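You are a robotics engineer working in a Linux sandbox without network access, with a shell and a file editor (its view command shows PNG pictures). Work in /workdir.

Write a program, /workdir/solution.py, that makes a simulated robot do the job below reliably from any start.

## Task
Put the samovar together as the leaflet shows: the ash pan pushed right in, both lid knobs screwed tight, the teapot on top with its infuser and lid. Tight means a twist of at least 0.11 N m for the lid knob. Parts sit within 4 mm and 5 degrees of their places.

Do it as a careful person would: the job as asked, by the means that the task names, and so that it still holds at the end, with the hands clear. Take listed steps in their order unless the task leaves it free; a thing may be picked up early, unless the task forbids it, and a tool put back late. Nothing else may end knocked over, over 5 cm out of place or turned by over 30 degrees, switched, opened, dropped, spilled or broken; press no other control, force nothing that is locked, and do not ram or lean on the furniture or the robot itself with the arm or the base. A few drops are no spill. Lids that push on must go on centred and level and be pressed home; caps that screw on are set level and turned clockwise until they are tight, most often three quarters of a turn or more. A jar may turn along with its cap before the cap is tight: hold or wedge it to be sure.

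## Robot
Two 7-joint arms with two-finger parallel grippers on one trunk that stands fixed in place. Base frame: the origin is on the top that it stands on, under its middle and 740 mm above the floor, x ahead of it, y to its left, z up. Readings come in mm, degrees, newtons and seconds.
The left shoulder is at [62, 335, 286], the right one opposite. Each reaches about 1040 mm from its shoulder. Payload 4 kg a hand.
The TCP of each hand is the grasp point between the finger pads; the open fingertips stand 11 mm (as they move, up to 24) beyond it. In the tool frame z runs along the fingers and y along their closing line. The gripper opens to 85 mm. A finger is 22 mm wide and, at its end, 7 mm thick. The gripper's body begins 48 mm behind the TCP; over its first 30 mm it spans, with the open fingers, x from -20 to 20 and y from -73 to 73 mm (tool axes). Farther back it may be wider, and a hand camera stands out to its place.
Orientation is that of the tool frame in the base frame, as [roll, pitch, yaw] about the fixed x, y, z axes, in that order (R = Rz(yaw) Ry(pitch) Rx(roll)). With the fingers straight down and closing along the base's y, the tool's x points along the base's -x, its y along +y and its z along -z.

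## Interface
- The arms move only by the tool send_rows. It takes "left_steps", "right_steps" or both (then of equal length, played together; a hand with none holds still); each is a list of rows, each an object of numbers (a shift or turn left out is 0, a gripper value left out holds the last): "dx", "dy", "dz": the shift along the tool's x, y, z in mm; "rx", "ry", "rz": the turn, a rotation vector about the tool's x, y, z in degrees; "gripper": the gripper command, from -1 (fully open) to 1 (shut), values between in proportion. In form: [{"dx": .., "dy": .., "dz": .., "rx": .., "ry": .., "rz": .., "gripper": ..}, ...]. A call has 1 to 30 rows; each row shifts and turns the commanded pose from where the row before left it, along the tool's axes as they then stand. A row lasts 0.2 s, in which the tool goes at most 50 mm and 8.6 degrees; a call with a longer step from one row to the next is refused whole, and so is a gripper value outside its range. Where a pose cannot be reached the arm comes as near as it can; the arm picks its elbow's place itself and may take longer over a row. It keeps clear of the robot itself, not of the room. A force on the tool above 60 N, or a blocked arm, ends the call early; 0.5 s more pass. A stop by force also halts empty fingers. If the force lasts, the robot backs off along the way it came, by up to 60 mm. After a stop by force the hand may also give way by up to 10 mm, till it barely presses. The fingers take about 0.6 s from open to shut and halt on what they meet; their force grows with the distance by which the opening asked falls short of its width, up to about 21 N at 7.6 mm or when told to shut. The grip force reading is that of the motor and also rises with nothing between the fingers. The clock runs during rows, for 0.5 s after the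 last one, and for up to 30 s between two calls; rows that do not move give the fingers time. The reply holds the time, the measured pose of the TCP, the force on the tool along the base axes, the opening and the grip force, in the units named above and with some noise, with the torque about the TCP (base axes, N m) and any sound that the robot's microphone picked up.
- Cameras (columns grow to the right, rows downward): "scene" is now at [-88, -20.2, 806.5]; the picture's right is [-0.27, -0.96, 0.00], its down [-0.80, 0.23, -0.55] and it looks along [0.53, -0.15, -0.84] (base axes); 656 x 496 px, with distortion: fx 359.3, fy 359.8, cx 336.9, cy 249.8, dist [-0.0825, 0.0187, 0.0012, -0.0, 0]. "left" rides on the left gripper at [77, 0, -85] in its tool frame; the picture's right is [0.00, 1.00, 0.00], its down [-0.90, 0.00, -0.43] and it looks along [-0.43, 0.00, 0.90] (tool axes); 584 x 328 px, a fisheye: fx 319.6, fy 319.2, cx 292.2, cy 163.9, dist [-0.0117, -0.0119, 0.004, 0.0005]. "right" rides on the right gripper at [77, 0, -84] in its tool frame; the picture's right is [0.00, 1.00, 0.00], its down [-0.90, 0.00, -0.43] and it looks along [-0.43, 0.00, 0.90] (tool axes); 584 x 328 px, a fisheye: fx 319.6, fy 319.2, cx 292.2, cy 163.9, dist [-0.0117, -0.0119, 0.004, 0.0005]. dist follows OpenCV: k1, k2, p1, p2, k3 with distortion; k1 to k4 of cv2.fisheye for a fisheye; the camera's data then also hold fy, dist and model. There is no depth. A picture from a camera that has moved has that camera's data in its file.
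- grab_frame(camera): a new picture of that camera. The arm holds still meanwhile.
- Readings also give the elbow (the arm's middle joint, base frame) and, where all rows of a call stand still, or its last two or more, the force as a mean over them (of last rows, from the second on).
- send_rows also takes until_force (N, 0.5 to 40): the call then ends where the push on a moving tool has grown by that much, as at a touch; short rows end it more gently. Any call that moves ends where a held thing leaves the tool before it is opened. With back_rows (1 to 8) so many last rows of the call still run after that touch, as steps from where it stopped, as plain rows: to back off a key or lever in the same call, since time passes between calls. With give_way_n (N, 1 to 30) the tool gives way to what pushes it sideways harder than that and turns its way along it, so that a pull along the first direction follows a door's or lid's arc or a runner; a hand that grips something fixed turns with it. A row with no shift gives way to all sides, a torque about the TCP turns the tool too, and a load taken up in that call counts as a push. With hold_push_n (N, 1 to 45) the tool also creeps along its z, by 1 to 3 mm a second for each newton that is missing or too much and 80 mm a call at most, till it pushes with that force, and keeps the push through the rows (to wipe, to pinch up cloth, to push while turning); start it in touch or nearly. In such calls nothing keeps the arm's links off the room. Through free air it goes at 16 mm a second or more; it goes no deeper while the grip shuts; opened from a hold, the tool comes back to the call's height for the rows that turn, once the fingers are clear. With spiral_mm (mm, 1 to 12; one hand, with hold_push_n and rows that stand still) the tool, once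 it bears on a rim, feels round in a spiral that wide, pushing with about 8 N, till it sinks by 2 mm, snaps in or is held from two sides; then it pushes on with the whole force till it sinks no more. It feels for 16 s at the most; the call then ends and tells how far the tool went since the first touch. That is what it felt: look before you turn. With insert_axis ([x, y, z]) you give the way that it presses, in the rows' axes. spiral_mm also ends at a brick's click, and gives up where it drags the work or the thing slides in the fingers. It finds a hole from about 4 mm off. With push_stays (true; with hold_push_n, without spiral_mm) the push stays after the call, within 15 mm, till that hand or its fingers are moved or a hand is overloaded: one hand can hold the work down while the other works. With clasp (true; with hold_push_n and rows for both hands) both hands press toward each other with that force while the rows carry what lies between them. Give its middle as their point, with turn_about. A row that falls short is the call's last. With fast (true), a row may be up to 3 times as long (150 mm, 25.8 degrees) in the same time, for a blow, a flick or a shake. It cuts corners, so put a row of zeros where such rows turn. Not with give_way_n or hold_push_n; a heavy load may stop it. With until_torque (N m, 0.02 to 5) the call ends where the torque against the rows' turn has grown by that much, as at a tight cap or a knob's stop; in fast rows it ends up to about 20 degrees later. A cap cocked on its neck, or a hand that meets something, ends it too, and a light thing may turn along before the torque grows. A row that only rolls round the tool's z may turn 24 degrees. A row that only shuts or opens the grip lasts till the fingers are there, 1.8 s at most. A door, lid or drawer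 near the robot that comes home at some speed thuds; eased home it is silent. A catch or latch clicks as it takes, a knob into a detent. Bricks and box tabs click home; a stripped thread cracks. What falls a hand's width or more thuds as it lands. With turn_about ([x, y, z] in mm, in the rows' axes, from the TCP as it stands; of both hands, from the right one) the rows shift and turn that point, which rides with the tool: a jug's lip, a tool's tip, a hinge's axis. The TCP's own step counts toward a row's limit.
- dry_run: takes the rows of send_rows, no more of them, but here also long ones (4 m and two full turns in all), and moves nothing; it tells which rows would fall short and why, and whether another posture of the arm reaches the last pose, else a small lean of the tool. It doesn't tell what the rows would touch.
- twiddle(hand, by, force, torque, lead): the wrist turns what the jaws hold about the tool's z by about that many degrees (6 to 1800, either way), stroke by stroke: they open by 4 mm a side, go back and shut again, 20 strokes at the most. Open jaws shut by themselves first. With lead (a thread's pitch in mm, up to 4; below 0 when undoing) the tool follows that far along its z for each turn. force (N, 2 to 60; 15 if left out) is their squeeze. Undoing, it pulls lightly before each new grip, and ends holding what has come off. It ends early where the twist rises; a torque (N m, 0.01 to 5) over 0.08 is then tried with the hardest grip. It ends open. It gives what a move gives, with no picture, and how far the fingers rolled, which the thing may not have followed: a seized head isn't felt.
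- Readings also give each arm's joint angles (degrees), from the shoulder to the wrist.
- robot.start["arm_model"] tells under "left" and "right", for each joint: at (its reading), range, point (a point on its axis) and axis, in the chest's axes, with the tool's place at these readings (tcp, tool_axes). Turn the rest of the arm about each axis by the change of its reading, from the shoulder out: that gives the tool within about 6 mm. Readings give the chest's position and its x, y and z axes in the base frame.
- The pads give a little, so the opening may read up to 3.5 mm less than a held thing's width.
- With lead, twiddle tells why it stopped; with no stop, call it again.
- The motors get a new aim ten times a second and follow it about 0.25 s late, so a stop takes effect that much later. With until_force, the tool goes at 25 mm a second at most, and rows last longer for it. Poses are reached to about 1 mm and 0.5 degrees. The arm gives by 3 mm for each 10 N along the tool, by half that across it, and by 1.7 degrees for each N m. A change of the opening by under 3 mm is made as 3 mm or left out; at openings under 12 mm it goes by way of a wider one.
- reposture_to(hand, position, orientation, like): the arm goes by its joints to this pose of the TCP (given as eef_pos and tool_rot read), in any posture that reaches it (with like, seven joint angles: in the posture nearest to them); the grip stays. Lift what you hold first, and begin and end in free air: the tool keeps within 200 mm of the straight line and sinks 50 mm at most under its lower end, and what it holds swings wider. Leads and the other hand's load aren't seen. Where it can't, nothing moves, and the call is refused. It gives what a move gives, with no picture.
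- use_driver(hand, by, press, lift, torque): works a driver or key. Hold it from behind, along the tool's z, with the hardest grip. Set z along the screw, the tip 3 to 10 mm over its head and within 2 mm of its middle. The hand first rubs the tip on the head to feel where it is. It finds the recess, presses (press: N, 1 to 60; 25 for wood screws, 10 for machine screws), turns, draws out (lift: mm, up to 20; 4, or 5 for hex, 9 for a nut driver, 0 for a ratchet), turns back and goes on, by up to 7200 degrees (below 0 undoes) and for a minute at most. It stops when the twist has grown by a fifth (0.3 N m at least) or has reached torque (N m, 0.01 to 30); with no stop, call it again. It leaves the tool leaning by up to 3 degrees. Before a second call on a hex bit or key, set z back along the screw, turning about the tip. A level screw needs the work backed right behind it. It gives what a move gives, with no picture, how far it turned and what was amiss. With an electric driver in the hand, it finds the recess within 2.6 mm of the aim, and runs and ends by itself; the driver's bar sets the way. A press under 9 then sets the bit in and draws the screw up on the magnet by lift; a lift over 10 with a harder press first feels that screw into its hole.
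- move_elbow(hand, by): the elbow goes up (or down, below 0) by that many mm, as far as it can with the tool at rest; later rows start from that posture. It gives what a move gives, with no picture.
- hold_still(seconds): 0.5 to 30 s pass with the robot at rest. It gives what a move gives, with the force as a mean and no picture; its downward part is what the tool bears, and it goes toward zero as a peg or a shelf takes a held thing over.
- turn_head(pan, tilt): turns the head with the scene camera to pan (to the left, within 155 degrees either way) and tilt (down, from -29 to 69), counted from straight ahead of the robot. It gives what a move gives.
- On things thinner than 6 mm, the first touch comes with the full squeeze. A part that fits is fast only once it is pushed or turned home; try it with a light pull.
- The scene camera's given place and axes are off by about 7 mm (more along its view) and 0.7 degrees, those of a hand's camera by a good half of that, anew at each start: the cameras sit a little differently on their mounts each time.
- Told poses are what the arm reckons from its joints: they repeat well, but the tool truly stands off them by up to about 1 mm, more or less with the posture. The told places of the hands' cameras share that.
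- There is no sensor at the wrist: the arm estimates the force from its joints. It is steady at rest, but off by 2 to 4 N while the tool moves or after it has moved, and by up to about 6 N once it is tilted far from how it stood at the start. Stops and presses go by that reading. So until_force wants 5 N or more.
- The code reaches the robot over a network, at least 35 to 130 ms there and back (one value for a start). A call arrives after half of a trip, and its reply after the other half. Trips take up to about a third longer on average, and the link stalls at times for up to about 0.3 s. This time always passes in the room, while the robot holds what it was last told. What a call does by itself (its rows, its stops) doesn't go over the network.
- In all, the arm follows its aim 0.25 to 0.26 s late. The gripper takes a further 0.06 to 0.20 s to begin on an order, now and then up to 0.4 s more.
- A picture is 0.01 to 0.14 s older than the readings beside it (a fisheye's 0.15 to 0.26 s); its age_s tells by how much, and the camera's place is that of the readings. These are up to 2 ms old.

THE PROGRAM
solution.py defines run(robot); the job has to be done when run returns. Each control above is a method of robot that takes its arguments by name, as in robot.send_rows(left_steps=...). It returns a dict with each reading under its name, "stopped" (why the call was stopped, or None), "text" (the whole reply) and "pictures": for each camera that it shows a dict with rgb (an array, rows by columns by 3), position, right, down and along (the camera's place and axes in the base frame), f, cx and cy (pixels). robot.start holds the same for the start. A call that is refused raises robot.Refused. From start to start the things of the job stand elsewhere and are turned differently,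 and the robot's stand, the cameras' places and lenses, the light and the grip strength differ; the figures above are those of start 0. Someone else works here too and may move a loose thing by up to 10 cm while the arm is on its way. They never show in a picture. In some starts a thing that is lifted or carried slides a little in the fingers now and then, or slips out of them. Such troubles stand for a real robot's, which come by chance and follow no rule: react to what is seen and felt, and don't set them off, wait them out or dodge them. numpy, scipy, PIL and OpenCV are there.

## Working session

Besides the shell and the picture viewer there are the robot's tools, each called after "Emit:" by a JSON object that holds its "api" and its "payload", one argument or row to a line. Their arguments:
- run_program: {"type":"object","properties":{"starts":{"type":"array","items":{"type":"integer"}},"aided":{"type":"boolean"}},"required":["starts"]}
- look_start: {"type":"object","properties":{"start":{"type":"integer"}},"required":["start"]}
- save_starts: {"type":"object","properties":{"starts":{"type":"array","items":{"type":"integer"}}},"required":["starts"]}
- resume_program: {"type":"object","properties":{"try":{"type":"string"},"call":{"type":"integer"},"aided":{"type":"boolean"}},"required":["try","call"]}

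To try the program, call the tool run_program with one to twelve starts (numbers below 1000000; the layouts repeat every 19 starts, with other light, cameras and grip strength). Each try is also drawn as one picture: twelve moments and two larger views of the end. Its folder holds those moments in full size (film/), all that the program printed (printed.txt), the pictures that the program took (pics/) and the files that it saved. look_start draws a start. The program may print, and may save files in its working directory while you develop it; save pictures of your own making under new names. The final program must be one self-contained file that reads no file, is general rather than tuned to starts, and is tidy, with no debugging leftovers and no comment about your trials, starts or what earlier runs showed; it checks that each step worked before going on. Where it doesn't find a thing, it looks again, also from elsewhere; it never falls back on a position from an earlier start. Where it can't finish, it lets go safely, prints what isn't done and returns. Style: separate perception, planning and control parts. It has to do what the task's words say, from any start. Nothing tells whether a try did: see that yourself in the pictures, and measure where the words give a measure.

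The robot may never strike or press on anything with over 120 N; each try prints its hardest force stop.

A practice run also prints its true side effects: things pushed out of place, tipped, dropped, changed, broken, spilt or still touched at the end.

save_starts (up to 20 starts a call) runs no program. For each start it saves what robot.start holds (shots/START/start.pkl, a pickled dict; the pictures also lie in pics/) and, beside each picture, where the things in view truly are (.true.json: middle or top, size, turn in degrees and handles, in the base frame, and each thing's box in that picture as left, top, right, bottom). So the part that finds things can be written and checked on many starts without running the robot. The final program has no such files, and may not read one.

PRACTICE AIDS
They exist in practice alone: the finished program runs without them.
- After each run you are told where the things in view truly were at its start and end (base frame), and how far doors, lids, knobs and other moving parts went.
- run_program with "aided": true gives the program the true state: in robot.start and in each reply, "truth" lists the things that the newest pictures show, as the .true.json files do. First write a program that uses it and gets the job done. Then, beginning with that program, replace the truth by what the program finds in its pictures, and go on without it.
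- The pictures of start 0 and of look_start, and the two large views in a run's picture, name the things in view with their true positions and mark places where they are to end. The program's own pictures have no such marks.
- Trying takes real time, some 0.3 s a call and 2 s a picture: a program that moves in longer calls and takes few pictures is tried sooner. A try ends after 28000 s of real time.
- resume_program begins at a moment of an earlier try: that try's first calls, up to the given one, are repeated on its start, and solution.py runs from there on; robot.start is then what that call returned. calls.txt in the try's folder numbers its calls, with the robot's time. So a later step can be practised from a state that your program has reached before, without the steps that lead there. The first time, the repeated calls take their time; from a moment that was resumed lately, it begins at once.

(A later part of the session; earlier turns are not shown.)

```bash
cd /workdir; cat src/a_base.py src/b_shape.py src/c_parts.py
```

```text
"""Assembles the samovar as its leaflet shows.

Lengths are in mm, angles in degrees and poses are 4 x 4 matrices in the base frame.
The file has five parts: geometry, models, perception, planning and control; the job comes last.
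"""
import copy
import itertools
from collections import Counter
from dataclasses import astuple, dataclass, field, replace

import cv2
import numpy as np
from numpy.linalg import inv as inverse
from scipy import ndimage
from scipy.sparse.csgraph import dijkstra
from scipy.spatial.distance import cdist
from scipy.spatial.transform import Rotation

# ======================================================================================
# Geometry
# ======================================================================================

X, Y, Z = np.eye(3)
HANDS = ("left", "right")


class Trouble(Exception):
    """A step did not go as planned."""


def unit(v):
    v = np.asarray(v, float)
    return v / (np.linalg.norm(v, axis=-1, keepdims=True) + 1e-12)


def wrap(angle, period=360.0):
    return (angle + period / 2) % period - period / 2


def rotation(axis, angle):
    return Rotation.from_rotvec(unit(axis) * angle, degrees=True).as_matrix()


def rotvec(R):
    return Rotation.from_matrix(R).as_rotvec(degrees=True)


def pose(p=(0, 0, 0), R=None):
    T = np.eye(4)
    T[:3, 3] = p
    if R is not None:
        T[:3, :3] = R
    return T


def shift(x=0.0, y=0.0, z=0.0):
    return pose((x, y, z))


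def turn(axis, angle):
    return pose(R=rotation(axis, angle))


def apply(T, points):
    return np.asarray(points, float) @ T[:3, :3].T + T[:3, 3]


def moved(T, v):
    """T shifted by v in the base frame."""
    return pose(T[:3, 3] + v, T[:3, :3])


def heading(v):
    return float(np.degrees(np.arctan2(v[1], v[0])))


def angle_between(a, b):
    return float(np.degrees(np.arccos(np.clip(unit(a) @ unit(b), -1, 1))))


def gap(A, B):
    """Distance and angle between two poses."""
    return np.linalg.norm(A[:3, 3] - B[:3, 3]), np.linalg.norm(rotvec(A[:3, :3].T @ B[:3, :3]))


def between(A, B, s):
    R = A[:3, :3] @ Rotation.from_rotvec(s * rotvec(A[:3, :3].T @ B[:3, :3]), degrees=True).as_matrix()
    return pose(A[:3, 3] + s * (B[:3, 3] - A[:3, 3]), R)


def frame(p, z, x):
    """The pose at p with that z axis and its x axis as near to x as can be."""
    z = unit(z)
    x = unit(x - z * (z @ x))
    return pose(p, np.column_stack([x, np.cross(z, x), z]))


def swing(a, b):
    """The least rotation that takes direction a to direction b."""
    return rotation(np.cross(a, b), angle_between(a, b))


def upright(T, z):
    """T set straight and brought to that height."""
    return pose([*T[:2, 3], z], swing(T[:3, 2], Z) @ T[:3, :3])
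from a_base import *  # DEV

# ======================================================================================
# Models
# ======================================================================================

TABLE, COPPER, BRASS, WOOD, TEAL, BLACK, BROWN, IRON, STEEL, CREAM, HOLLOW, ANY = range(12)


class Shape:
    """Turned and boxy pieces that rays can be cast at and whose edges can be listed."""

    def __init__(self):
        self.cones, self.discs, self.rings, self.boxes, self.lines = [], [], [], [], []

    def lathe(self, profile, origin=(0, 0, 0), axis=Z):
        """Adds a turned piece. Each profile point (r, h, material) gives the material up to the next one."""
        line = [*origin, *unit(axis)]
        for (r0, h0, material), (r1, h1, _) in zip(profile, profile[1:]):
            if abs(h1 - h0) < 1e-6:
                self.discs.append([*line, h0, min(r0, r1), max(r0, r1), material])
            else:
                self.cones.append([*line, h0, h1, r0, r1, material])
        self.rings += [[*line, h, r] for r, h in dict.fromkeys(point[:2] for point in profile) if r > 0]
        return self

    def tube(self, points, radii, material):
        for a, b, r0, r1 in zip(points, points[1:], radii, radii[1:]):
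            d = np.subtract(b, a)
            n = np.linalg.norm(d)
            self.lathe([(0, 0, material), (r0, 0, material), (r1, n, material), (0, n, material)], a, d)
        return self

    def box(self, low, high, material, T=np.eye(4)):
        T, half = T @ pose(np.add(low, high) / 2), np.abs(np.subtract(high, low)) / 2
        self.boxes.append([*T[:3, 3], *T[:3, :3].ravel(), *half, material])
        corners = list(itertools.product((-1, 1), repeat=3))
        self.lines += [apply(T, half * [a, b]) for a, b in itertools.combinations(corners, 2) if np.dot(a, b) == 1]
        return self

    def done(self):
        self.cones, self.discs = np.reshape(self.cones, (-1, 11)), np.reshape(self.discs, (-1, 10))
        self.rings, self.boxes = np.reshape(self.rings, (-1, 8)), np.reshape(self.boxes, (-1, 16))
        self.lines = np.reshape(self.lines, (-1, 2, 3))
        self.hull = np.vstack([self.ring_points(8.0)[0], self.lines.reshape(-1, 3)])
        self.centre = (self.hull.min(0) + self.hull.max(0)) / 2
        self.radius = np.linalg.norm(self.hull - self.centre, axis=1).max()
        skin = np.vstack([self.hull, self.edges(self.centre + 1.0, 8.0)[0]])
        self.skin = skin[np.unique(np.round(skin / 9.0), axis=0, return_index=True)[1]]
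        return self

    def lumps(self):
        """Sets of points whose convex hulls together make up the shape."""
        a = np.linspace(0, 2 * np.pi, 24, endpoint=False)[:, None]
        for cone in self.cones[self.cones[:, 7] > self.cones[:, 6]]:
            axes = frame(cone[:3], cone[3:6], np.array([0.13, 0.98, 0.17]))
            yield apply(axes, np.vstack([r * (np.cos(a) * X + np.sin(a) * Y) + h * Z for h, r in cone[6:10].reshape(2, 2).T]))
        for lines in self.lines.reshape(-1, 12, 2, 3):
            yield np.linspace(lines[:, 0], lines[:, 1], 5).reshape(-1, 3)

    def distance(self, points):
        """How far the points lie outside; hollows count as solid."""
        d = np.full(len(points), np.inf)
        cones = self.cones[self.cones[:, 7] > self.cones[:, 6]]
        if len(cones):
            o, a, h0, h1, r0, r1 = cones[:, :3], cones[:, 3:6], *cones[:, 6:10].T
            h = points @ a.T - np.sum(o * a, 1)
            r = np.sqrt(np.abs(np.sum(points ** 2, 1)[:, None] - 2 * points @ o.T + np.sum(o * o, 1) - h ** 2))
            h, r, dh, dr = h - h0, r - r0, h1 - h0, r1 - r0
            t = np.clip((r * dr + h * dh) / (dr ** 2 + dh ** 2), 0, 1)
            side, end = np.hypot(r - t * dr, h - t * dh), np.maximum(-h, h - dh)
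            d = np.where(r < dr * np.clip(h / dh, 0, 1), np.maximum(end, -side), side).min(1)
        for box in self.boxes:
            out = np.abs((points - box[:3]) @ box[3:12].reshape(3, 3)) - box[12:15]
            d = np.minimum(d, np.linalg.norm(np.maximum(out, 0), axis=1) + np.minimum(out.max(1), 0))
        return d

    def ring_points(self, spacing):
        counts = np.maximum(8, 2 * np.pi * self.rings[:, 7] / spacing).astype(int)
        ring = np.repeat(self.rings, counts, axis=0)
        a = 2 * np.pi * fractions(counts)[:, None]
        u = unit(np.cross(ring[:, 3:6], [0.13, 0.98, 0.17]))
        v = np.cross(ring[:, 3:6], u)
        centres = ring[:, :3] + ring[:, 3:6] * ring[:, 6:7]
        return centres + ring[:, 7:] * (np.cos(a) * u + np.sin(a) * v), np.cos(a) * v - np.sin(a) * u

    def edges(self, eye, spacing):
        """Points and directions of all that may show as an edge from the eye."""
        o, a, h0, h1, r0, r1 = self.cones[:, :3], self.cones[:, 3:6], *self.cones[:, 6:10].T
        h = np.sum((eye - o) * a, 1)
        out = eye - o - a * h[:, None]
        cos = (r0 + (r1 - r0) * (h - h0) / (h1 - h0)) / (np.linalg.norm(out, axis=1) + 1e-9)
        lines, seen = [self.lines], np.abs(cos) < 1
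        for side in (1, -1):
            w = unit(out) * cos[:, None] + side * np.cross(a, unit(out)) * np.sqrt(np.maximum(0, 1 - cos ** 2))[:, None]
            ends = [o + a * height[:, None] + w * r[:, None] for height, r in ((h0, r0), (h1, r1))]
            lines.append(np.stack(ends, 1)[seen])
        return [np.vstack(both) for both in zip(self.ring_points(spacing), along_lines(np.vstack(lines), spacing))]

    def cast(self, eye, rays):
        """Distance, material and normal of the first surface that each ray meets."""
        depth, material, normal = np.full(len(rays), np.inf), np.full(len(rays), ANY), np.zeros((len(rays), 3))
        ahead = self.centre - eye
        near = np.flatnonzero(ahead @ ahead - np.maximum(0, rays @ ahead) ** 2 < (self.radius + 1) ** 2)
        with np.errstate(divide="ignore", invalid="ignore"):
            for pieces, meet in ((self.cones, self.meet_cones), (self.discs, self.meet_discs),
                                 (self.boxes, self.meet_boxes)):
                if len(pieces) and len(near):
                    t, index, n = meet(eye, rays[near])
                    first = t < depth[near]
                    at = near[first]
                    depth[at], material[at], normal[at] = t[first], pieces[index[first], -1], n[first]
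        return depth, material, normal * -np.sign(np.sum(normal * rays, 1))[:, None]

    def meet_cones(self, eye, rays):
        o, a, h0, h1, r0, r1 = eye - self.cones[:, :3], self.cones[:, 3:6], *self.cones[:, 6:10].T
        slope, h, rate = (r1 - r0) / (h1 - h0), np.sum(o * a, 1), rays @ a.T
        r = r0 + slope * (h - h0)
        A, B = 1 - rate ** 2 * (1 + slope ** 2), rays @ o.T - rate * (h + r * slope)
        root = np.sqrt(B ** 2 - A * (np.sum(o * o, 1) - h ** 2 - r ** 2))
        both = np.stack([(-B - root) / A, (-B + root) / A])
        height = h + both * rate
        t, index = first_hit(np.where((both > 0) & ((height - h0) * (height - h1) <= 0), both, np.inf).min(0))
        hit, a = o[index] + rays * t[:, None], a[index]
        return t, index, unit(unit(hit - a * np.sum(hit * a, 1)[:, None]) - a * slope[index, None])

    def meet_discs(self, eye, rays):
        o, a, h0, r0, r1 = eye - self.discs[:, :3], self.discs[:, 3:6], *self.discs[:, 6:9].T
        t = (h0 - np.sum(o * a, 1)) / (rays @ a.T)
        square = np.sum(o * o, 1) + 2 * t * (rays @ o.T) + t ** 2 - h0 ** 2
        t, index = first_hit(np.where((t > 0) & (square >= r0 ** 2) & (square <= r1 ** 2), t, np.inf))
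        return t, index, a[index]

    def meet_boxes(self, eye, rays):
        R, half = self.boxes[:, 3:12].reshape(-1, 3, 3), self.boxes[:, 12:15]
        o = np.einsum("bi,bij->bj", eye - self.boxes[:, :3], R)
        d = (rays @ R.transpose(1, 0, 2).reshape(3, -1)).reshape(len(rays), -1, 3) + 1e-12
        enter, leave = (-np.sign(d) * half - o) / d, (np.sign(d) * half - o) / d
        t = enter.max(2)
        t, index = first_hit(np.where((t > 0) & (t < leave.min(2)), t, np.inf))
        return t, index, R[index, :, enter[np.arange(len(rays)), index].argmax(1)]


def fractions(counts):
    """For runs of these lengths, how far along its run each element lies."""
    return (np.arange(counts.sum()) - np.repeat(np.cumsum(counts) - counts, counts) + 0.5) / np.repeat(counts, counts)


def along_lines(lines, spacing):
    """Evenly spaced points on lines that are given by their ends, and the lines' directions there."""
    counts = np.round(np.linalg.norm(lines[:, 1] - lines[:, 0], axis=1) / spacing).astype(int)
    line = np.repeat(lines, counts, axis=0)
    way = line[:, 1] - line[:, 0]
    return line[:, 0] + way * fractions(counts)[:, None], unit(way)


def first_hit(t):
    return t.min(1), t.argmin(1)
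from b_shape import *  # DEV


def boiler_shape():
    s = Shape()
    s.box((-70, -70, 10.4), (-23.1, 70, 45.8), BRASS).box((23.1, -70, 10.4), (70, 70, 45.8), BRASS)
    s.box((-70, -70, 10.4), (70, 70, 14.4), BRASS).box((-70, -70, 38.8), (70, 70, 45.8), BRASS)
    s.box((-23.1, -69.8, 14.4), (23.1, 69, 38.8), HOLLOW).box((-70, 69, 10.4), (70, 70, 45.8), BRASS)
    for x in (-58, -46, -34.2, 34.2, 46, 58):
        s.lathe([(4.8, 0, BLACK), (0, 0, BLACK)], (x, -70.1, 25.8), Y)
    for x, y in itertools.product((-54, 54), repeat=2):
        s.lathe([(8, 0, BLACK), (8, 10.4, BLACK)], (x, y, 0))
    s.lathe([(50.3, 45.8, COPPER), (66, 54.3, COPPER), (72.5, 72.6, COPPER), (72.7, 139, COPPER), (71.2, 160.1, COPPER),
             (68, 160.1, IRON), (68, 70, IRON), (56.1, 54.6, STEEL), (22.3, 54.6, IRON), (22.3, 180, STEEL),
             (20.1, 180, HOLLOW), (20.1, 60, HOLLOW), (0, 60, HOLLOW)])
    s.tube([(-69, 0, 72.2), (-120, 0, 72.2)], [6.9, 6.9], BRASS)
    s.lathe([(0, 59.8, BRASS), (10.8, 59.8, BRASS), (10.8, 86, BRASS), (5.9, 86, HOLLOW), (5.9, 79.7, HOLLOW),
             (0, 79.7, HOLLOW)], (-120, 0, 0))
    return s.tube([(-126, 0, 72.2), (-146.5, 0, 71.7), (-150.3, 0, 66.4), (-152.1, 0, 50.3)], [4.9] * 4, BRASS)


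def pan_shape():
    s = Shape().box((-22, 0, 0.3), (22, 57.2, 2.3), BLACK).box((-19.5, 57.2, 1.6), (19.5, 62.7, 19.1), BLACK)
    for low, high in ((-22, 0), (-19.7, 57.2)), ((19.7, 0), (22, 57.2)), ((-22, 54.5), (22, 57.2)), ((-22, 0), (22, 3)):
        s.box((*low, 0.3), (*high, 20.8), BLACK)
    return s.box((-29, -2, 0), (29, 0, 27.8), BRASS).box((-6.8, -41.7, 8.4), (6.8, -2, 21.7), BROWN)


def handle_shape():
    s = Shape().lathe([(0, 0, BRASS), (4.1, 0, BRASS), (4.8, 1.9, BRASS), (4.8, 19.8, BRASS), (8, 19.8, BRASS),
                       (8, 22.8, BRASS), (4, 22.8, BRASS), (4, 25.9, BRASS)])
    return s.box((-3.6, -14.7, 25.9), (3.6, 14.7, 46.2), BROWN)


def lid_shape():
    s = Shape().lathe([(64.6, 0, COPPER), (64.6, 5.9, COPPER), (72.2, 5.9, COPPER), (72.2, 8.8, COPPER),
                       (27.7, 15.4, COPPER), (27.7, 29.8, COPPER), (24.1, 29.8, COPPER), (24.1, 14.3, COPPER),
                       (62.6, 5.9, COPPER), (62.6, 0, COPPER), (64.6, 0, COPPER)])
    for x in (-STUD, STUD):
        s.lathe([(7, 8, BRASS), (7, 19.9, BRASS), (2.7, 19.9, BRASS), (2.7, 31.5, BRASS), (0, 31.5, BRASS)], (x, 0, 0))
    return s


def teapot_shape():
    s = Shape().lathe([(0, 0, TEAL), (24.1, 0, TEAL), (24.1, 5.4, TEAL), (32.5, 5.4, TEAL), (36.8, 14, TEAL),
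                       (41, 22.7, CREAM), (41, 32.3, TEAL), (39.7, 40, TEAL), (36.4, 47.5, TEAL), (29.5, 55.6, TEAL),
                       (25.8, 59.3, TEAL), (25.8, 71.3, CREAM), (22, 71.3, ANY), (22, 10, ANY), (0, 10, ANY)])
    s.tube([(-39, 0, 25), (-55.5, 0, 31.5), (-61, 0, 54), (-70.5, 0, 61)], [5] * 4, TEAL)
    return s.tube([(27, 0, 48.3), (55, 0, 51.8), (64.3, 0, 47.4), (67.5, 0, 35), (61.5, 0, 22.6), (35, 0, 20.2)], [4] * 6, BLACK)


def leaflet_shape():
    """The leaflet and its strut, with a margin."""
    s = Shape().box((-222, 0, -8), (222, 309, 10), CREAM, LEAFLET_FACE)
    return s.box((-222, 0, -10), (222, 272, 8), CREAM, shift(y=96.5) @ turn(X, 102))


STUD = 55.0
LEAFLET_FACE = shift(y=-96.5) @ turn(X, 62)
BLOCK = np.array([80, 22, 15.2])
TABLE_DEPTH = 860.0
SHAPES = dict(
    boiler=boiler_shape(), pan=pan_shape(), handle=handle_shape(), lid=lid_shape(), teapot=teapot_shape(),
    leaflet=leaflet_shape(),
    insert=Shape().lathe([(0, 0, IRON), (16.5, 0, IRON), (18.1, 2.8, IRON), (18.1, 90, IRON), (22.5, 90, IRON),
                          (22.5, 100.4, IRON), (21.2, 102, IRON), (15, 102, HOLLOW), (15, 5, HOLLOW), (0, 5, HOLLOW)]),
    knob=Shape().lathe([(0, 8, HOLLOW), (3.5, 8, HOLLOW), (3.5, 0, BRASS), (8.4, 0, BRASS), (8.4, 11.4, BLACK),
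                        (10.8, 14.6, BLACK), (10.8, 28.4, BLACK), (8.1, 32.8, BLACK), (0, 32.8, BLACK)]),
    ring=Shape().lathe([(24.5, 0, BRASS), (28.8, 0, BRASS), (28.8, 31.9, BRASS), (25.1, 31.9, BRASS), (24.5, 0, BRASS)]),
    infuser=Shape().lathe([(0, 0, STEEL), (17.4, 0, STEEL), (21, 5.8, STEEL), (21, 39, STEEL), (25.8, 39, STEEL),
                           (25.8, 50.5, STEEL), (19.1, 50.5, IRON), (19.1, 4, STEEL), (0, 4, STEEL)]),
    potlid=Shape().lathe([(0, 0, TEAL), (18, 0, TEAL), (18, 6, TEAL), (26, 6, TEAL), (26, 7.6, TEAL),
                          (17.2, 12, TEAL), (7.4, 13.8, BLACK), (7.4, 27.2, BLACK), (5, 30.3, BLACK), (0, 30.3, BLACK)]),
    block=Shape().box(BLOCK * (-1, -1, 0), BLOCK, WOOD).lathe(
        [(9.8, 15.2, WOOD), (9.8, 30, WOOD), (5.6, 30, BROWN), (5.6, 17, BROWN), (0, 17, BROWN)], (-56, 0, 0)),
    mast=Shape().tube([(0, 0, 0), (0, 0, 42)], [52, 52], ANY).box((-130, -27, 42), (92, 27, 102), ANY)
    .tube([(-15, 0, 100), (-160, 0, 720)], [30, 30], ANY),
    head=Shape().tube([(-110, 0, 700), (-110, 0, 900)], [90, 90], ANY),
    wall=Shape().box((-1500, 0, 0), (1500, 400, 1500), ANY),
)
for each in SHAPES.values():
    each.done()

# How often a part looks the same in one turn about its own axis.
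ROUND = 24
REPEATS = dict(boiler=1, pan=1, handle=2, insert=ROUND, lid=2, knob=ROUND, ring=ROUND, teapot=1, infuser=ROUND,
               potlid=ROUND, block=1, leaflet=1)

# The materials that give a thing away.
SIGNS = dict(boiler=[COPPER, BRASS, HOLLOW, IRON], lid=[COPPER], block=[WOOD], teapot=[TEAL], potlid=[TEAL], ring=[BRASS],
             pan=[BLACK, BROWN], insert=[IRON, HOLLOW], infuser=[IRON], knob=[BLACK, BRASS], handle=[BROWN, BRASS])

# The turns by which a thing is easily mistaken.
FLIPS = dict(boiler=(0, 90, 180, 270), teapot=(0, 180), block=(0, 180))

# The ways that a part can rest on the table, as turns about its x and y axes; the first is upright.
RESTS = dict(
    pan=[(0, 0), (180, 0), (0, 90), (0, -90)], handle=[(0, 0), (0, 84)], insert=[(0, 0), (0, 87), (0, 180)],
    lid=[(0, 0), (180, 0)], knob=[(0, 0), (0, 90), (0, 180)], ring=[(0, 0), (0, 90)],
    teapot=[(0, 0), (105, 0), (-105, 0), (180, 0)], infuser=[(0, 0), (0, 82), (0, 180)], potlid=[(0, 0), (0, 133)],
    boiler=[(0, 0)], block=[(0, 0)], leaflet=[(0, 0)],
)


def resting(kind, rest, x=0.0, y=0.0, yaw=0.0, floor=0.0):
    """The pose of a part that rests in that way with its middle over (x, y)."""
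    R = rotation(Z, yaw) @ rotation(Y, rest[1]) @ rotation(X, rest[0])
    middle = R @ SHAPES[kind].centre
    return pose((x - middle[0], y - middle[1], floor - (SHAPES[kind].hull @ R[2]).min()), R)


def alike(kind, T):
    """All poses in which the part looks and works as it does at T."""
    return np.array([T @ turn(Z, 360 * i / REPEATS[kind]) for i in range(REPEATS[kind])])


def nearest_alike(kind, T, near):
    """Of the poses in which the part looks and works as it does at T, the one that is turned most like near."""
    if REPEATS[kind] == ROUND:
        return pose(T[:3, 3], swing(near[:3, 2], T[:3, 2]) @ near[:3, :3])
    return min(alike(kind, T), key=lambda each: gap(each, near)[1])


def finger_tip(opening):
    """How far the fingertips stand beyond the TCP."""
    return np.sqrt(57.0 ** 2 - (opening / 2 - 6.2) ** 2) - 33.0


# The straight edges of a pad that its hand's camera sees, from the middle of its inner face's tip.
PAD_LINES = np.array([[(-11, 0.12, -35), (-11, 0.12, -7)], [(-5, 0, 0.13), (5, 0, 0.13)],
                      [(9.5, 1, -0.85), (9.5, 6, -0.85)], [(11, 1.8, -35), (11, 1.8, -6)],
                      [(11, 6.75, -35), (11, 6.75, -6)], [(11, 1.5, -37.22), (11, 6.5, -37.22)]])


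def fingers_shape(opening):
    """What a hand's camera sees of its own gripper, in the tool's frame."""
    s, y, tip = Shape(), opening / 2, finger_tip(opening)
    for side in (1, -1):
        s.box((-11, side * y, tip - 37.5), (11, side * (y + 7), tip), BLACK)
        s.box((-9, side * (y + 7), tip - 52), (9, side * (y + 14), tip - 6), BLACK)
        s.box((-19.5, side * (y - 1), tip - 56), (19.5, side * (y + 13), tip - 38), BLACK)
        coupler = shift(0, side * (y + 17), tip - 48) @ turn(X, side * (36 - opening / 3))
        s.box((-14, -11, -45), (14, 11, 6), BLACK, coupler)
        knuckle = shift(0, side * (y + 6), tip - 45) @ turn(X, -side * np.degrees(np.arcsin((y - 6.2) / 57)))
        s.box((-20, -8, -57), (20, 8, 0), BLACK, knuckle)
    return s.done()


@dataclass(eq=False)
class Grip:
    T: np.ndarray  # the tool in the part's frame
    width: float
    lean: float  # of the tool from the part's axis
    spread: float  # the opening with which the hand comes and goes
    cost: float
    blind: bool = False  # the hand's camera can't tell how the part lies in the fingers
    give: float = 4.0  # by how much the opening may differ from the width


def lean_cost(lean):
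    return abs(lean) * (0.5 if lean > 0 else 0.8)


def grips_at(point, width, holds, headings=(0,), leans=range(-165, 181, 15)):
    """Grips across a point. Each hold says how far from the pads' tips and middles the point lies."""
    found = []
    for yaw, lean, (rank, (depth, aside)) in itertools.product(headings, leans, enumerate(holds)):
        side = np.sign(np.sin(np.radians(2 * lean)).round(6))
        if side or not aside:
            T = pose(point, rotation(Z, yaw)) @ turn(Y, 180 + lean) @ shift(aside * side, 0, depth - finger_tip(width))
            cost = 6 * rank + lean_cost(lean)
            found += [Grip(T, width, lean, width + 14, cost), Grip(T, width, lean, width + 7, cost + 20)]
    return found


def grips_by_the_ends(length):
    """Grips for a short round part that lies too close to something to be taken by its sides."""
    T = shift(z=length / 2) @ turn(X, 90) @ turn(Y, 90)
    return [Grip(T @ shift(z=depth - finger_tip(length)), length, 90, length + 10, 110) for depth in (6, 3)]


def rough_grips(kind, T):
    """Grips from all sides about the middle of a part that lies at T. It may turn as the fingers shut."""
    found = []
    for yaw, lean, depth in itertools.product(range(0, 360, 20), (0, 20, -20, 40, -40), (5, 0)):
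        tool = inverse(T) @ pose(apply(T, SHAPES[kind].centre), rotation(Z, yaw)) @ turn(Y, 180 + lean)
        across = apply(inverse(tool), SHAPES[kind].hull)[:, 1]
        width = np.ptp(across)
        if width < 78:
            tool = tool @ shift(0, across.min() + width / 2, depth - finger_tip(width))
            found.append(Grip(tool, width, lean, width + 7, width + 0.3 * abs(lean) - 3 * depth, True, max(width - 6, 4)))
    return sorted(found, key=lambda grip: grip.cost)


def pan_grips():
    """Next to the pan's front plate, the fingers can't slip far when they push."""
    near, far = (grips_at((0, y, 15), 14, [(8, 0), (5, 0)], (90, -90)) for y in (-19, -29))
    for grip in near + far:
        grip.blind = grip.T[1, 0] < -0.3
        grip.cost += 10 * grip.blind + 30 * (grip in far)
    return near + far


# Grips on the boiler's rim, across from its slot.
RIM = [Grip(shift(0, 70.3, 152) @ turn(Z, yaw) @ turn(Y, 180 + lean) @ shift(z=10 - finger_tip(6)), 6, lean, 28, 0.3 * abs(lean))
       for yaw in (0, 180) for lean in (0, 25, -25, 50)]
GRIPS = dict(
    pan=pan_grips(),
    handle=grips_at((0, 0, 37), 29.3, [(8, 0), (5, 0)], leans=range(-75, 76, 15)),
    insert=grips_at((0, 0, 96), 45, [(5.5, 0), (3, 0)]),
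    lid=grips_at((0, 0, 23.5), 55.3, [(5.5, 0), (3, 0), (3, 4)], range(0, 180, 15), range(-60, 61, 15)),
    knob=grips_at((0, 0, 22), 21.4, [(6, 0), (6, -5), (3, -4)]) + grips_by_the_ends(32.8),
    ring=grips_at((0, 0, 19), 57.6, [(10, 0), (6, 0)]),
    teapot=grips_at((0, 0, 66.5), 51.6, [(5, 0), (3, 0)], range(0, 360, 15), range(-60, 61, 15)),
    infuser=grips_at((0, 0, 45), 51.6, [(5, 0), (3, 0)]),
    potlid=grips_at((0, 0, 22), 14.8, [(6, 0), (3.5, 0), (3, 4)]),
)


@dataclass
class Seat:
    """Where a part belongs, in the frame of the boiler, and how it goes in."""
    name: str
    on: str
    place: tuple
    depth: float
    way: tuple = (0, 0, -1)
    thread: float = 0.0  # how far it is screwed on after it bears
    play: float = 0.0  # how far off its carrier's middle it surely goes in


SEATS = [
    Seat("pan", "boiler", (0, -70, 15.7), 63, (0, 1, 0)),
    Seat("handle", "boiler", (-120, 0, 66.4), 20),
    Seat("insert", "boiler", (0, 0, 90.2), 90),
    Seat("lid", "boiler", (0, 0, 154.3), 22),
    Seat("knob 1", "lid", (-STUD, 0, 175.0), 12, thread=3.1),
    Seat("knob 2", "lid", (STUD, 0, 175.0), 12, thread=3.1),
    Seat("ring", "insert", (0, 0, 184.1), 7, play=1.2),
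    Seat("teapot", "ring", (0, 0, 210.3), 5.7, play=0.6),
    Seat("infuser", "teapot", (0, 0, 242.9), 39, play=0.8),
    Seat("potlid", "infuser", (0, 0, 287.9), 5.5, play=0.5),
]
SEAT_OF = {seat.name: seat for seat in SEATS}
PLACES = {"boiler": np.eye(4), **{seat.name: pose(seat.place) for seat in SEATS}}


def kind_of(name):
    return name.split()[0]
```

```bash
cd /workdir; cat src/d_body.py src/h_control.py
```

```text
from c_parts import *  # DEV


def spin_matrices(axis, angles):
    K = np.cross(np.eye(3), axis)
    a = np.radians(angles)[:, None, None]
    return np.eye(3) + np.sin(a) * K + (1 - np.cos(a)) * (K @ K)


def hand_balls(opening):
    """Balls (x, y, z, radius) that cover the gripper and its camera, in the tool's frame."""
    y, tip, knuckle = opening / 2, finger_tip(opening), 60 + opening / 12
    half = [(x, y + dy, tip - 0.5, 0.5) for x in (-10.5, 0, 10.5) for dy in (0.5, 6.5)]
    half += [(x, y + dy, tip - dz, 3.5) for x in (-7.5, 0, 7.5) for dy in (3.5, 9.5) for dz in (9, 17, 25, 33)]
    half += [(x, y + 11, tip - 42, 9) for x in (-7, 7)] + [(x, y + 21, tip - 52, 12) for x in (-8, 8)]
    half += [(x, knuckle - 13, tip - 86, 16) for x in (-7, 7)] + [(0, (y + knuckle) / 2 + 4, tip - 69, 17)]
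    half += [(0, 18, -70, 24), (0, 44, -92, 24), (45, 25, -165, 36)]
    middle = [(0, 0, -100, 42), (0, 0, -125, 42), (0, 0, -150, 46), (78, 0, -99, 28), (50, 0, -122, 28)]
    return np.vstack([half, np.multiply(half, (1, -1, 1, 1)), middle])


class Arm:
    """Kinematics of one arm; joint angles come as arrays of shape (n, 7)."""

    # Balls that cover the links: between which joints, how far along, and the radius.
    LINKS = np.array([(0, 1, -0.6, 55), (0, 1, 0, 52), (0, 1, 0.5, 52), (1, 3, 0, 62), (1, 3, 0.15, 56), (1, 3, 0.3, 54),
                      (1, 3, 0.45, 54), (1, 3, 0.6, 54), (1, 3, 0.75, 56), (1, 3, 0.88, 60), (3, 5, 0, 66),
                      (3, 5, 0.2, 56), (3, 5, 0.4, 50), (3, 5, 0.6, 48), (3, 5, 0.8, 52), (5, 6, 0, 56),
                      (5, 6, 0.35, 52), (5, 6, 0.7, 46), (5, 6, 1, 46), (5, 6, 1.3, 44)])

    def __init__(self, model, chest):
        points, axes = np.array(model["point"], float), unit(model["axis"])
        tool = pose(model["tcp"], Rotation.from_matrix(np.array(model["tool_axes"]).T).as_matrix())
        for i, angle in enumerate(model["at"]):
            back = pose(points[i]) @ turn(axes[i], -angle) @ pose(-points[i])
            points[i + 1:], axes[i + 1:] = apply(back, points[i + 1:]), axes[i + 1:] @ back[:3, :3].T
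            tool = back @ tool
        self.points, self.axes, self.tool = apply(chest, points), axes @ chest[:3, :3].T, chest @ tool
        self.signs = np.sign(self.axes[:, 1] + self.axes[:, 2])
        self.clockwise = np.sign(self.axes[6] @ self.tool[:3, 2])  # the sense of the last joint
        self.low, self.high = np.array(model["range"], float).T
        self.low[5] = 5.0
        self.shoulder = self.points[1]
        self.upper, self.fore = self.points[3, 2] - self.points[1, 2], self.points[5, 2] - self.points[3, 2]
        self.hand = self.tool[2, 3] - self.points[5, 2]

    def forward(self, q):
        """Joint points, joint axes and the tool's pose."""
        q = np.atleast_2d(q)
        R, p = np.tile(np.eye(3), (len(q), 1, 1)), np.tile(self.points[0], (len(q), 1))
        points, axes = np.empty((len(q), 7, 3)), np.empty((len(q), 7, 3))
        links = np.diff(np.vstack([self.points, self.tool[:3, 3]]), axis=0)
        for i in range(7):
            points[:, i], axes[:, i] = p, R @ self.axes[i]
            R = R @ spin_matrices(self.axes[i], q[:, i])
            p = p + R @ links[i]
        T = np.tile(np.eye(4), (len(q), 1, 1))
        T[:, :3, :3], T[:, :3, 3] = R @ self.tool[:3, :3], p
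        return points, axes, T

    def tool_pose(self, q):
        return self.forward(q)[2][0]

    def link_balls(self, q):
        """The middles of the links' balls, and the tool's pose."""
        points, _, T = self.forward(q)
        a, b, s = self.LINKS[:, 0].astype(int), self.LINKS[:, 1].astype(int), self.LINKS[:, 2:3]
        return points[:, a] * (1 - s) + points[:, b] * s, T

    def balls(self, q, opening):
        """All balls of the arm in one posture."""
        links, T = self.link_balls(q)
        hand = hand_balls(opening)
        return np.vstack([np.c_[links[0], self.LINKS[:, 3]], np.c_[apply(T[0], hand[:, :3]), hand[:, 3]]])

    def slack(self, q):
        """How far the joints are from their ends."""
        return np.minimum(q - self.low, self.high - q).min(axis=-1)

    def reaches(self, T):
        span = np.linalg.norm(T[..., :3, 3] - self.hand * T[..., :3, 2] - self.shoulder, axis=-1)
        return (span > 260) & (span < self.upper + self.fore - 8)

    def refine(self, q, T, rounds=5):
        """The postures nearest to q that put the tool at T, and which of them do."""
        q = np.array(q, float, ndmin=2)
        for i in range(rounds + 1):
            points, axes, now = self.forward(q)
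            D = T[..., :3, :3] @ now[:, :3, :3].transpose(0, 2, 1)
            twist = 0.5 * np.stack([D[:, 2, 1] - D[:, 1, 2], D[:, 0, 2] - D[:, 2, 0], D[:, 1, 0] - D[:, 0, 1]], 1)
            error = np.hstack([T[..., :3, 3] - now[:, :3, 3], 300 * twist])
            done = np.linalg.norm(error, axis=1) < 0.3
            if i == rounds or done.all():
                return q, done
            J = np.concatenate([np.cross(axes, now[:, None, :3, 3] - points), 300 * axes], axis=2)
            step = J @ np.linalg.solve(J.transpose(0, 2, 1) @ J + 20 * np.eye(6), error[..., None])
            q += np.clip(np.degrees(step[..., 0]), -15, 15)

    def postures(self, T):
        """Rough postures that put the tool at T with the elbow in a row of places."""
        if not self.reaches(T):
            return np.empty((0, 7))
        reach = T[:3, 3] - self.hand * T[:3, 2] - self.shoulder
        span = np.linalg.norm(reach)
        along = reach / span
        up = unit(Z - along * along[2] + 1e-6 * X)
        foot = (span ** 2 + self.upper ** 2 - self.fore ** 2) / (2 * span)
        a = np.radians(np.arange(-90, 91, 10))[:, None]
        elbow = foot * along + np.sqrt(self.upper ** 2 - foot ** 2) * (np.cos(a) * up + np.sin(a) * np.cross(along, up))
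        side, elbow = np.repeat([1, -1], len(elbow)), np.tile(elbow, (2, 1))
        q1 = np.degrees(np.arctan2(side * elbow[:, 1], side * elbow[:, 0]))
        q2 = side * np.degrees(np.arccos(np.clip(elbow[:, 2] / self.upper, -1, 1)))
        R = spin_matrices(Z, q1) @ spin_matrices(Y, q2)
        fore = np.einsum("nji,nj->ni", R, unit(reach - elbow))
        q3, q4 = np.degrees(np.arctan2(fore[:, 1], fore[:, 0])), np.degrees(np.arccos(fore[:, 2]))
        R = R @ spin_matrices(Z, q3) @ spin_matrices(Y, q4)
        W = R.transpose(0, 2, 1) @ T[:3, :3] @ self.tool[:3, :3].T
        q5, q7 = np.degrees(np.arctan2(W[:, 1, 2], W[:, 0, 2])), np.degrees(np.arctan2(W[:, 2, 1], -W[:, 2, 0]))
        q = np.column_stack([q1, q2, q3, q4, q5, np.degrees(np.arccos(np.clip(W[:, 2, 2], -1, 1))), q7]) * self.signs
        return q[self.slack(q) > 3]


@dataclass
class World:
    """What is known to stand where."""
    things: dict = field(default_factory=lambda: {"mast": np.eye(4), "head": np.eye(4)})
    table: tuple = None  # its pose and its half sizes
    fitted: set = field(default_factory=set)  # the parts that are at their seats

    def changed(self, **poses):
        """A copy with some things elsewhere, or without those given as None."""
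        things = {name: T for name, T in {**self.things, **poses}.items() if T is not None}
        return World(things, self.table, self.fitted)

    def middle(self, name):
        return apply(self.things[name], SHAPES[kind_of(name)].centre)

    def samovar(self, boiler=None):
        """The poses of the boiler and of all that is fitted to it, if need be for another pose of the boiler."""
        change = np.eye(4) if boiler is None else boiler @ inverse(self.things["boiler"])
        return {name: change @ self.things[name] for name in ("boiler", *sorted(self.fitted))}

    def goal(self, seat):
        """Where a part is to sit: as near to its place on the boiler as the part that carries it lets it be."""
        boiler = self.things["boiler"]
        carrier = nearest_alike(seat.on, self.things[seat.on], boiler @ PLACES[seat.on])
        off = (apply(carrier @ inverse(PLACES[seat.on]), seat.place) - apply(boiler, seat.place)) * (1, 1, 0)
        return moved(boiler @ pose(seat.place), unit(off) * max(0.0, np.linalg.norm(off) - seat.play))

    def offset(self, seat):
        """How a part lies in the frame of its goal."""
        goal = self.goal(seat)
        return inverse(goal) @ nearest_alike(kind_of(seat.name), self.things[seat.name], goal)

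    def is_fast(self, seat):
        """Whether a part sticks in its slot or on its thread, so that it can't be lifted."""
        if kind_of(seat.name) not in ("pan", "knob") or seat.on not in self.samovar():
            return False
        offset = self.offset(seat)
        aside, out = np.linalg.norm(np.cross(offset[:3, 3], seat.way)), -offset[:3, 3] @ seat.way
        return aside < 6 and out < seat.depth - 5 and gap(offset, np.eye(4))[1] < 15

    def turn_lid_with(self, seat):
        """Turns the lid and its knobs to where this knob was seen."""
        lid = self.things["lid"]
        was, seen = (heading(T[:3, 3] - lid[:3, 3]) for T in (self.goal(seat), self.things[seat.name]))
        self.things["lid"] = lid @ turn(Z, seen - was)
        self.things.update({each.name: self.goal(each) for each in SEATS if each.thread and each.name in self.fitted and each != seat})

    def top(self):
        """The top of the samovar."""
        height = max(apply(T, SHAPES[kind_of(name)].skin)[:, 2].max() for name, T in self.samovar().items())
        return apply(self.things["boiler"], height * Z)

    def inside_table(self, points):
        T, half = self.table
        return (half - np.abs(apply(inverse(T), points)[..., :2])).min(-1)

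    def floor(self, points):
        """The height of what a loose part would rest on at these points."""
        if "block" not in self.things:
            return np.zeros(points.shape[:-1])
        return BLOCK[2] * (np.abs(apply(inverse(self.things["block"]), points)[..., :2]) < BLOCK[:2]).all(-1)

    def floors_about(self, point, span):
        return np.unique(self.floor(point + span * np.mgrid[-1:2, -1:2, 0:1].reshape(3, -1).T))

    def has_place(self, name, T):
        """Whether a thing at that pose would rest on the table or the block, clear of the others."""
        shape, others = SHAPES[kind_of(name)], self.changed(**{name: None})
        points = apply(T, np.vstack([shape.skin, shape.centre]))
        borne = np.abs(others.floors_about(points[-1], 5) - points[:, 2].min()).min() < 5
        room = others.room(points[:, None], 0.0)
        return borne and self.inside_table(points[-1]) > -10 and room.min() > -6 and np.median(room) > 2

    def room(self, centres, radii, enough=40.0, table=True):
        """The least gap between each set of balls and the table or the things on it."""
        points, radii = centres.reshape(-1, 3), np.broadcast_to(radii, centres.shape[:-1]).ravel()
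        d = np.minimum(points[:, 2] - radii + (0 if table else enough), enough)
        for name, T in self.things.items():
            shape = SHAPES[kind_of(name)]
            near = np.flatnonzero(np.sum((points - self.middle(name)) ** 2, 1) < (shape.radius + radii + enough) ** 2)
            if len(near):
                d[near] = np.minimum(d[near], shape.distance((points[near] - T[:3, 3]) @ T[:3, :3]) - radii[near])
        return d.reshape(centres.shape[:-1]).min(-1)
from g_plan import *  # DEV
from f_watch import *  # DEV

# ======================================================================================
# Control
# ======================================================================================


class Rig:
    """The robot's controls, with poses as matrices."""

    def __init__(self, robot):
        self.robot, self.reading = robot, robot.start
        chest = pose(self.reading["chest position"], np.array(self.reading["chest axes"]).T)
        self.arms = {hand: Arm(self.reading["arm_model"][hand], chest) for hand in HANDS}
        self.aims = {hand: self.tool(hand) for hand in HANDS}  # the commanded poses, from which rows go on

    def call(self, control, **arguments):
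        """Runs a control and returns why it stopped early, if it did."""
        try:
            self.reading = getattr(self.robot, control)(**arguments)
        except self.robot.Refused as refusal:
            raise Trouble(f"{control} was refused: {refusal}") from refusal
        return self.reading["stopped"]

    def move(self, hand, aim, control, arguments):
        stopped = self.call(control, **arguments)
        distance, angle = gap(aim, self.tool(hand))
        if not stopped and ("out of reach" in self.reading["text"] or control == "reposture_to" and (distance > 6 or angle > 4)):
            stopped = "the arm fell short"
        self.aims[hand] = self.tool(hand) if stopped else aim
        return stopped

    def posture(self, hand):
        return np.array(self.reading[f"{hand}_joint angles"], float)

    def postures(self):
        return {hand: self.posture(hand) for hand in HANDS}

    def tool(self, hand):
        R = Rotation.from_euler("xyz", self.reading[f"{hand}_tool_rot"], degrees=True).as_matrix()
        return pose(self.reading[f"{hand}_eef_pos"], R)

    def opening(self, hand):
        return self.reading[f"{hand}_opening"]

    def force(self, hand):
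        return np.array(self.reading[f"{hand}_contact_force"], float)

    def bodies(self):
        return {hand: (arm.balls(self.posture(hand), self.opening(hand)), self.tool(hand), self.opening(hand))
                for hand, arm in self.arms.items()}

    def open_to(self, hand, opening):
        self.call("send_rows", **{f"{hand}_steps": [{"gripper": float(np.clip(1 - opening / 42.5, -1, 1))}]})

    def line(self, hand, target, step=25.0, **options):
        """Moves the tool straight to a pose, by about that many mm a row."""
        start = self.aims[hand]
        distance, angle = gap(start, target)
        count = int(np.clip(np.ceil(max(distance / step, angle / 5)), 1, 30))
        poses = [between(start, target, i / count) for i in range(count + 1)]
        moves = [inverse(a) @ b for a, b in zip(poses, poses[1:])]
        rows = [dict(zip(("dx", "dy", "dz", "rx", "ry", "rz"), map(float, [*m[:3, 3], *rotvec(m[:3, :3])]))) for m in moves]
        return self.move(hand, target, "send_rows", {f"{hand}_steps": rows, **options})

    def feel(self, hand, target, step=5.0, force=8.0, near=0.0):
        """Moves towards a pose till the tool bears on something. Unless that is near the pose, it tries once more."""
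        last = None
        for _ in range(4):
            stopped, here = self.line(hand, target, step, until_force=force), self.tool(hand)
            if not stopped or gap(here, target)[0] < near or (last is not None and gap(last, here)[0] < 1.5):
                break
            last = here
        return stopped

    def roll_to(self, hand, angle):
        """Turns the last joint alone to that angle."""
        return self.swing_to(hand, np.append(self.posture(hand)[:6], angle))

    def swing_to(self, hand, q):
        """Goes to a posture by the joints."""
        T = self.arms[hand].tool_pose(q)
        angles = Rotation.from_matrix(T[:3, :3]).as_euler("xyz", degrees=True)
        return self.move(hand, T, "reposture_to", dict(hand=hand, position=T[:3, 3].tolist(), orientation=angles.tolist(), like=q.tolist()))

    def twiddle(self, hand, **options):
        stopped = self.call("twiddle", hand=hand, **options)
        self.aims[hand] = self.tool(hand)
        return stopped

    def frame(self, camera):
        return self.robot.grab_frame(camera=camera)["pictures"][camera]
```

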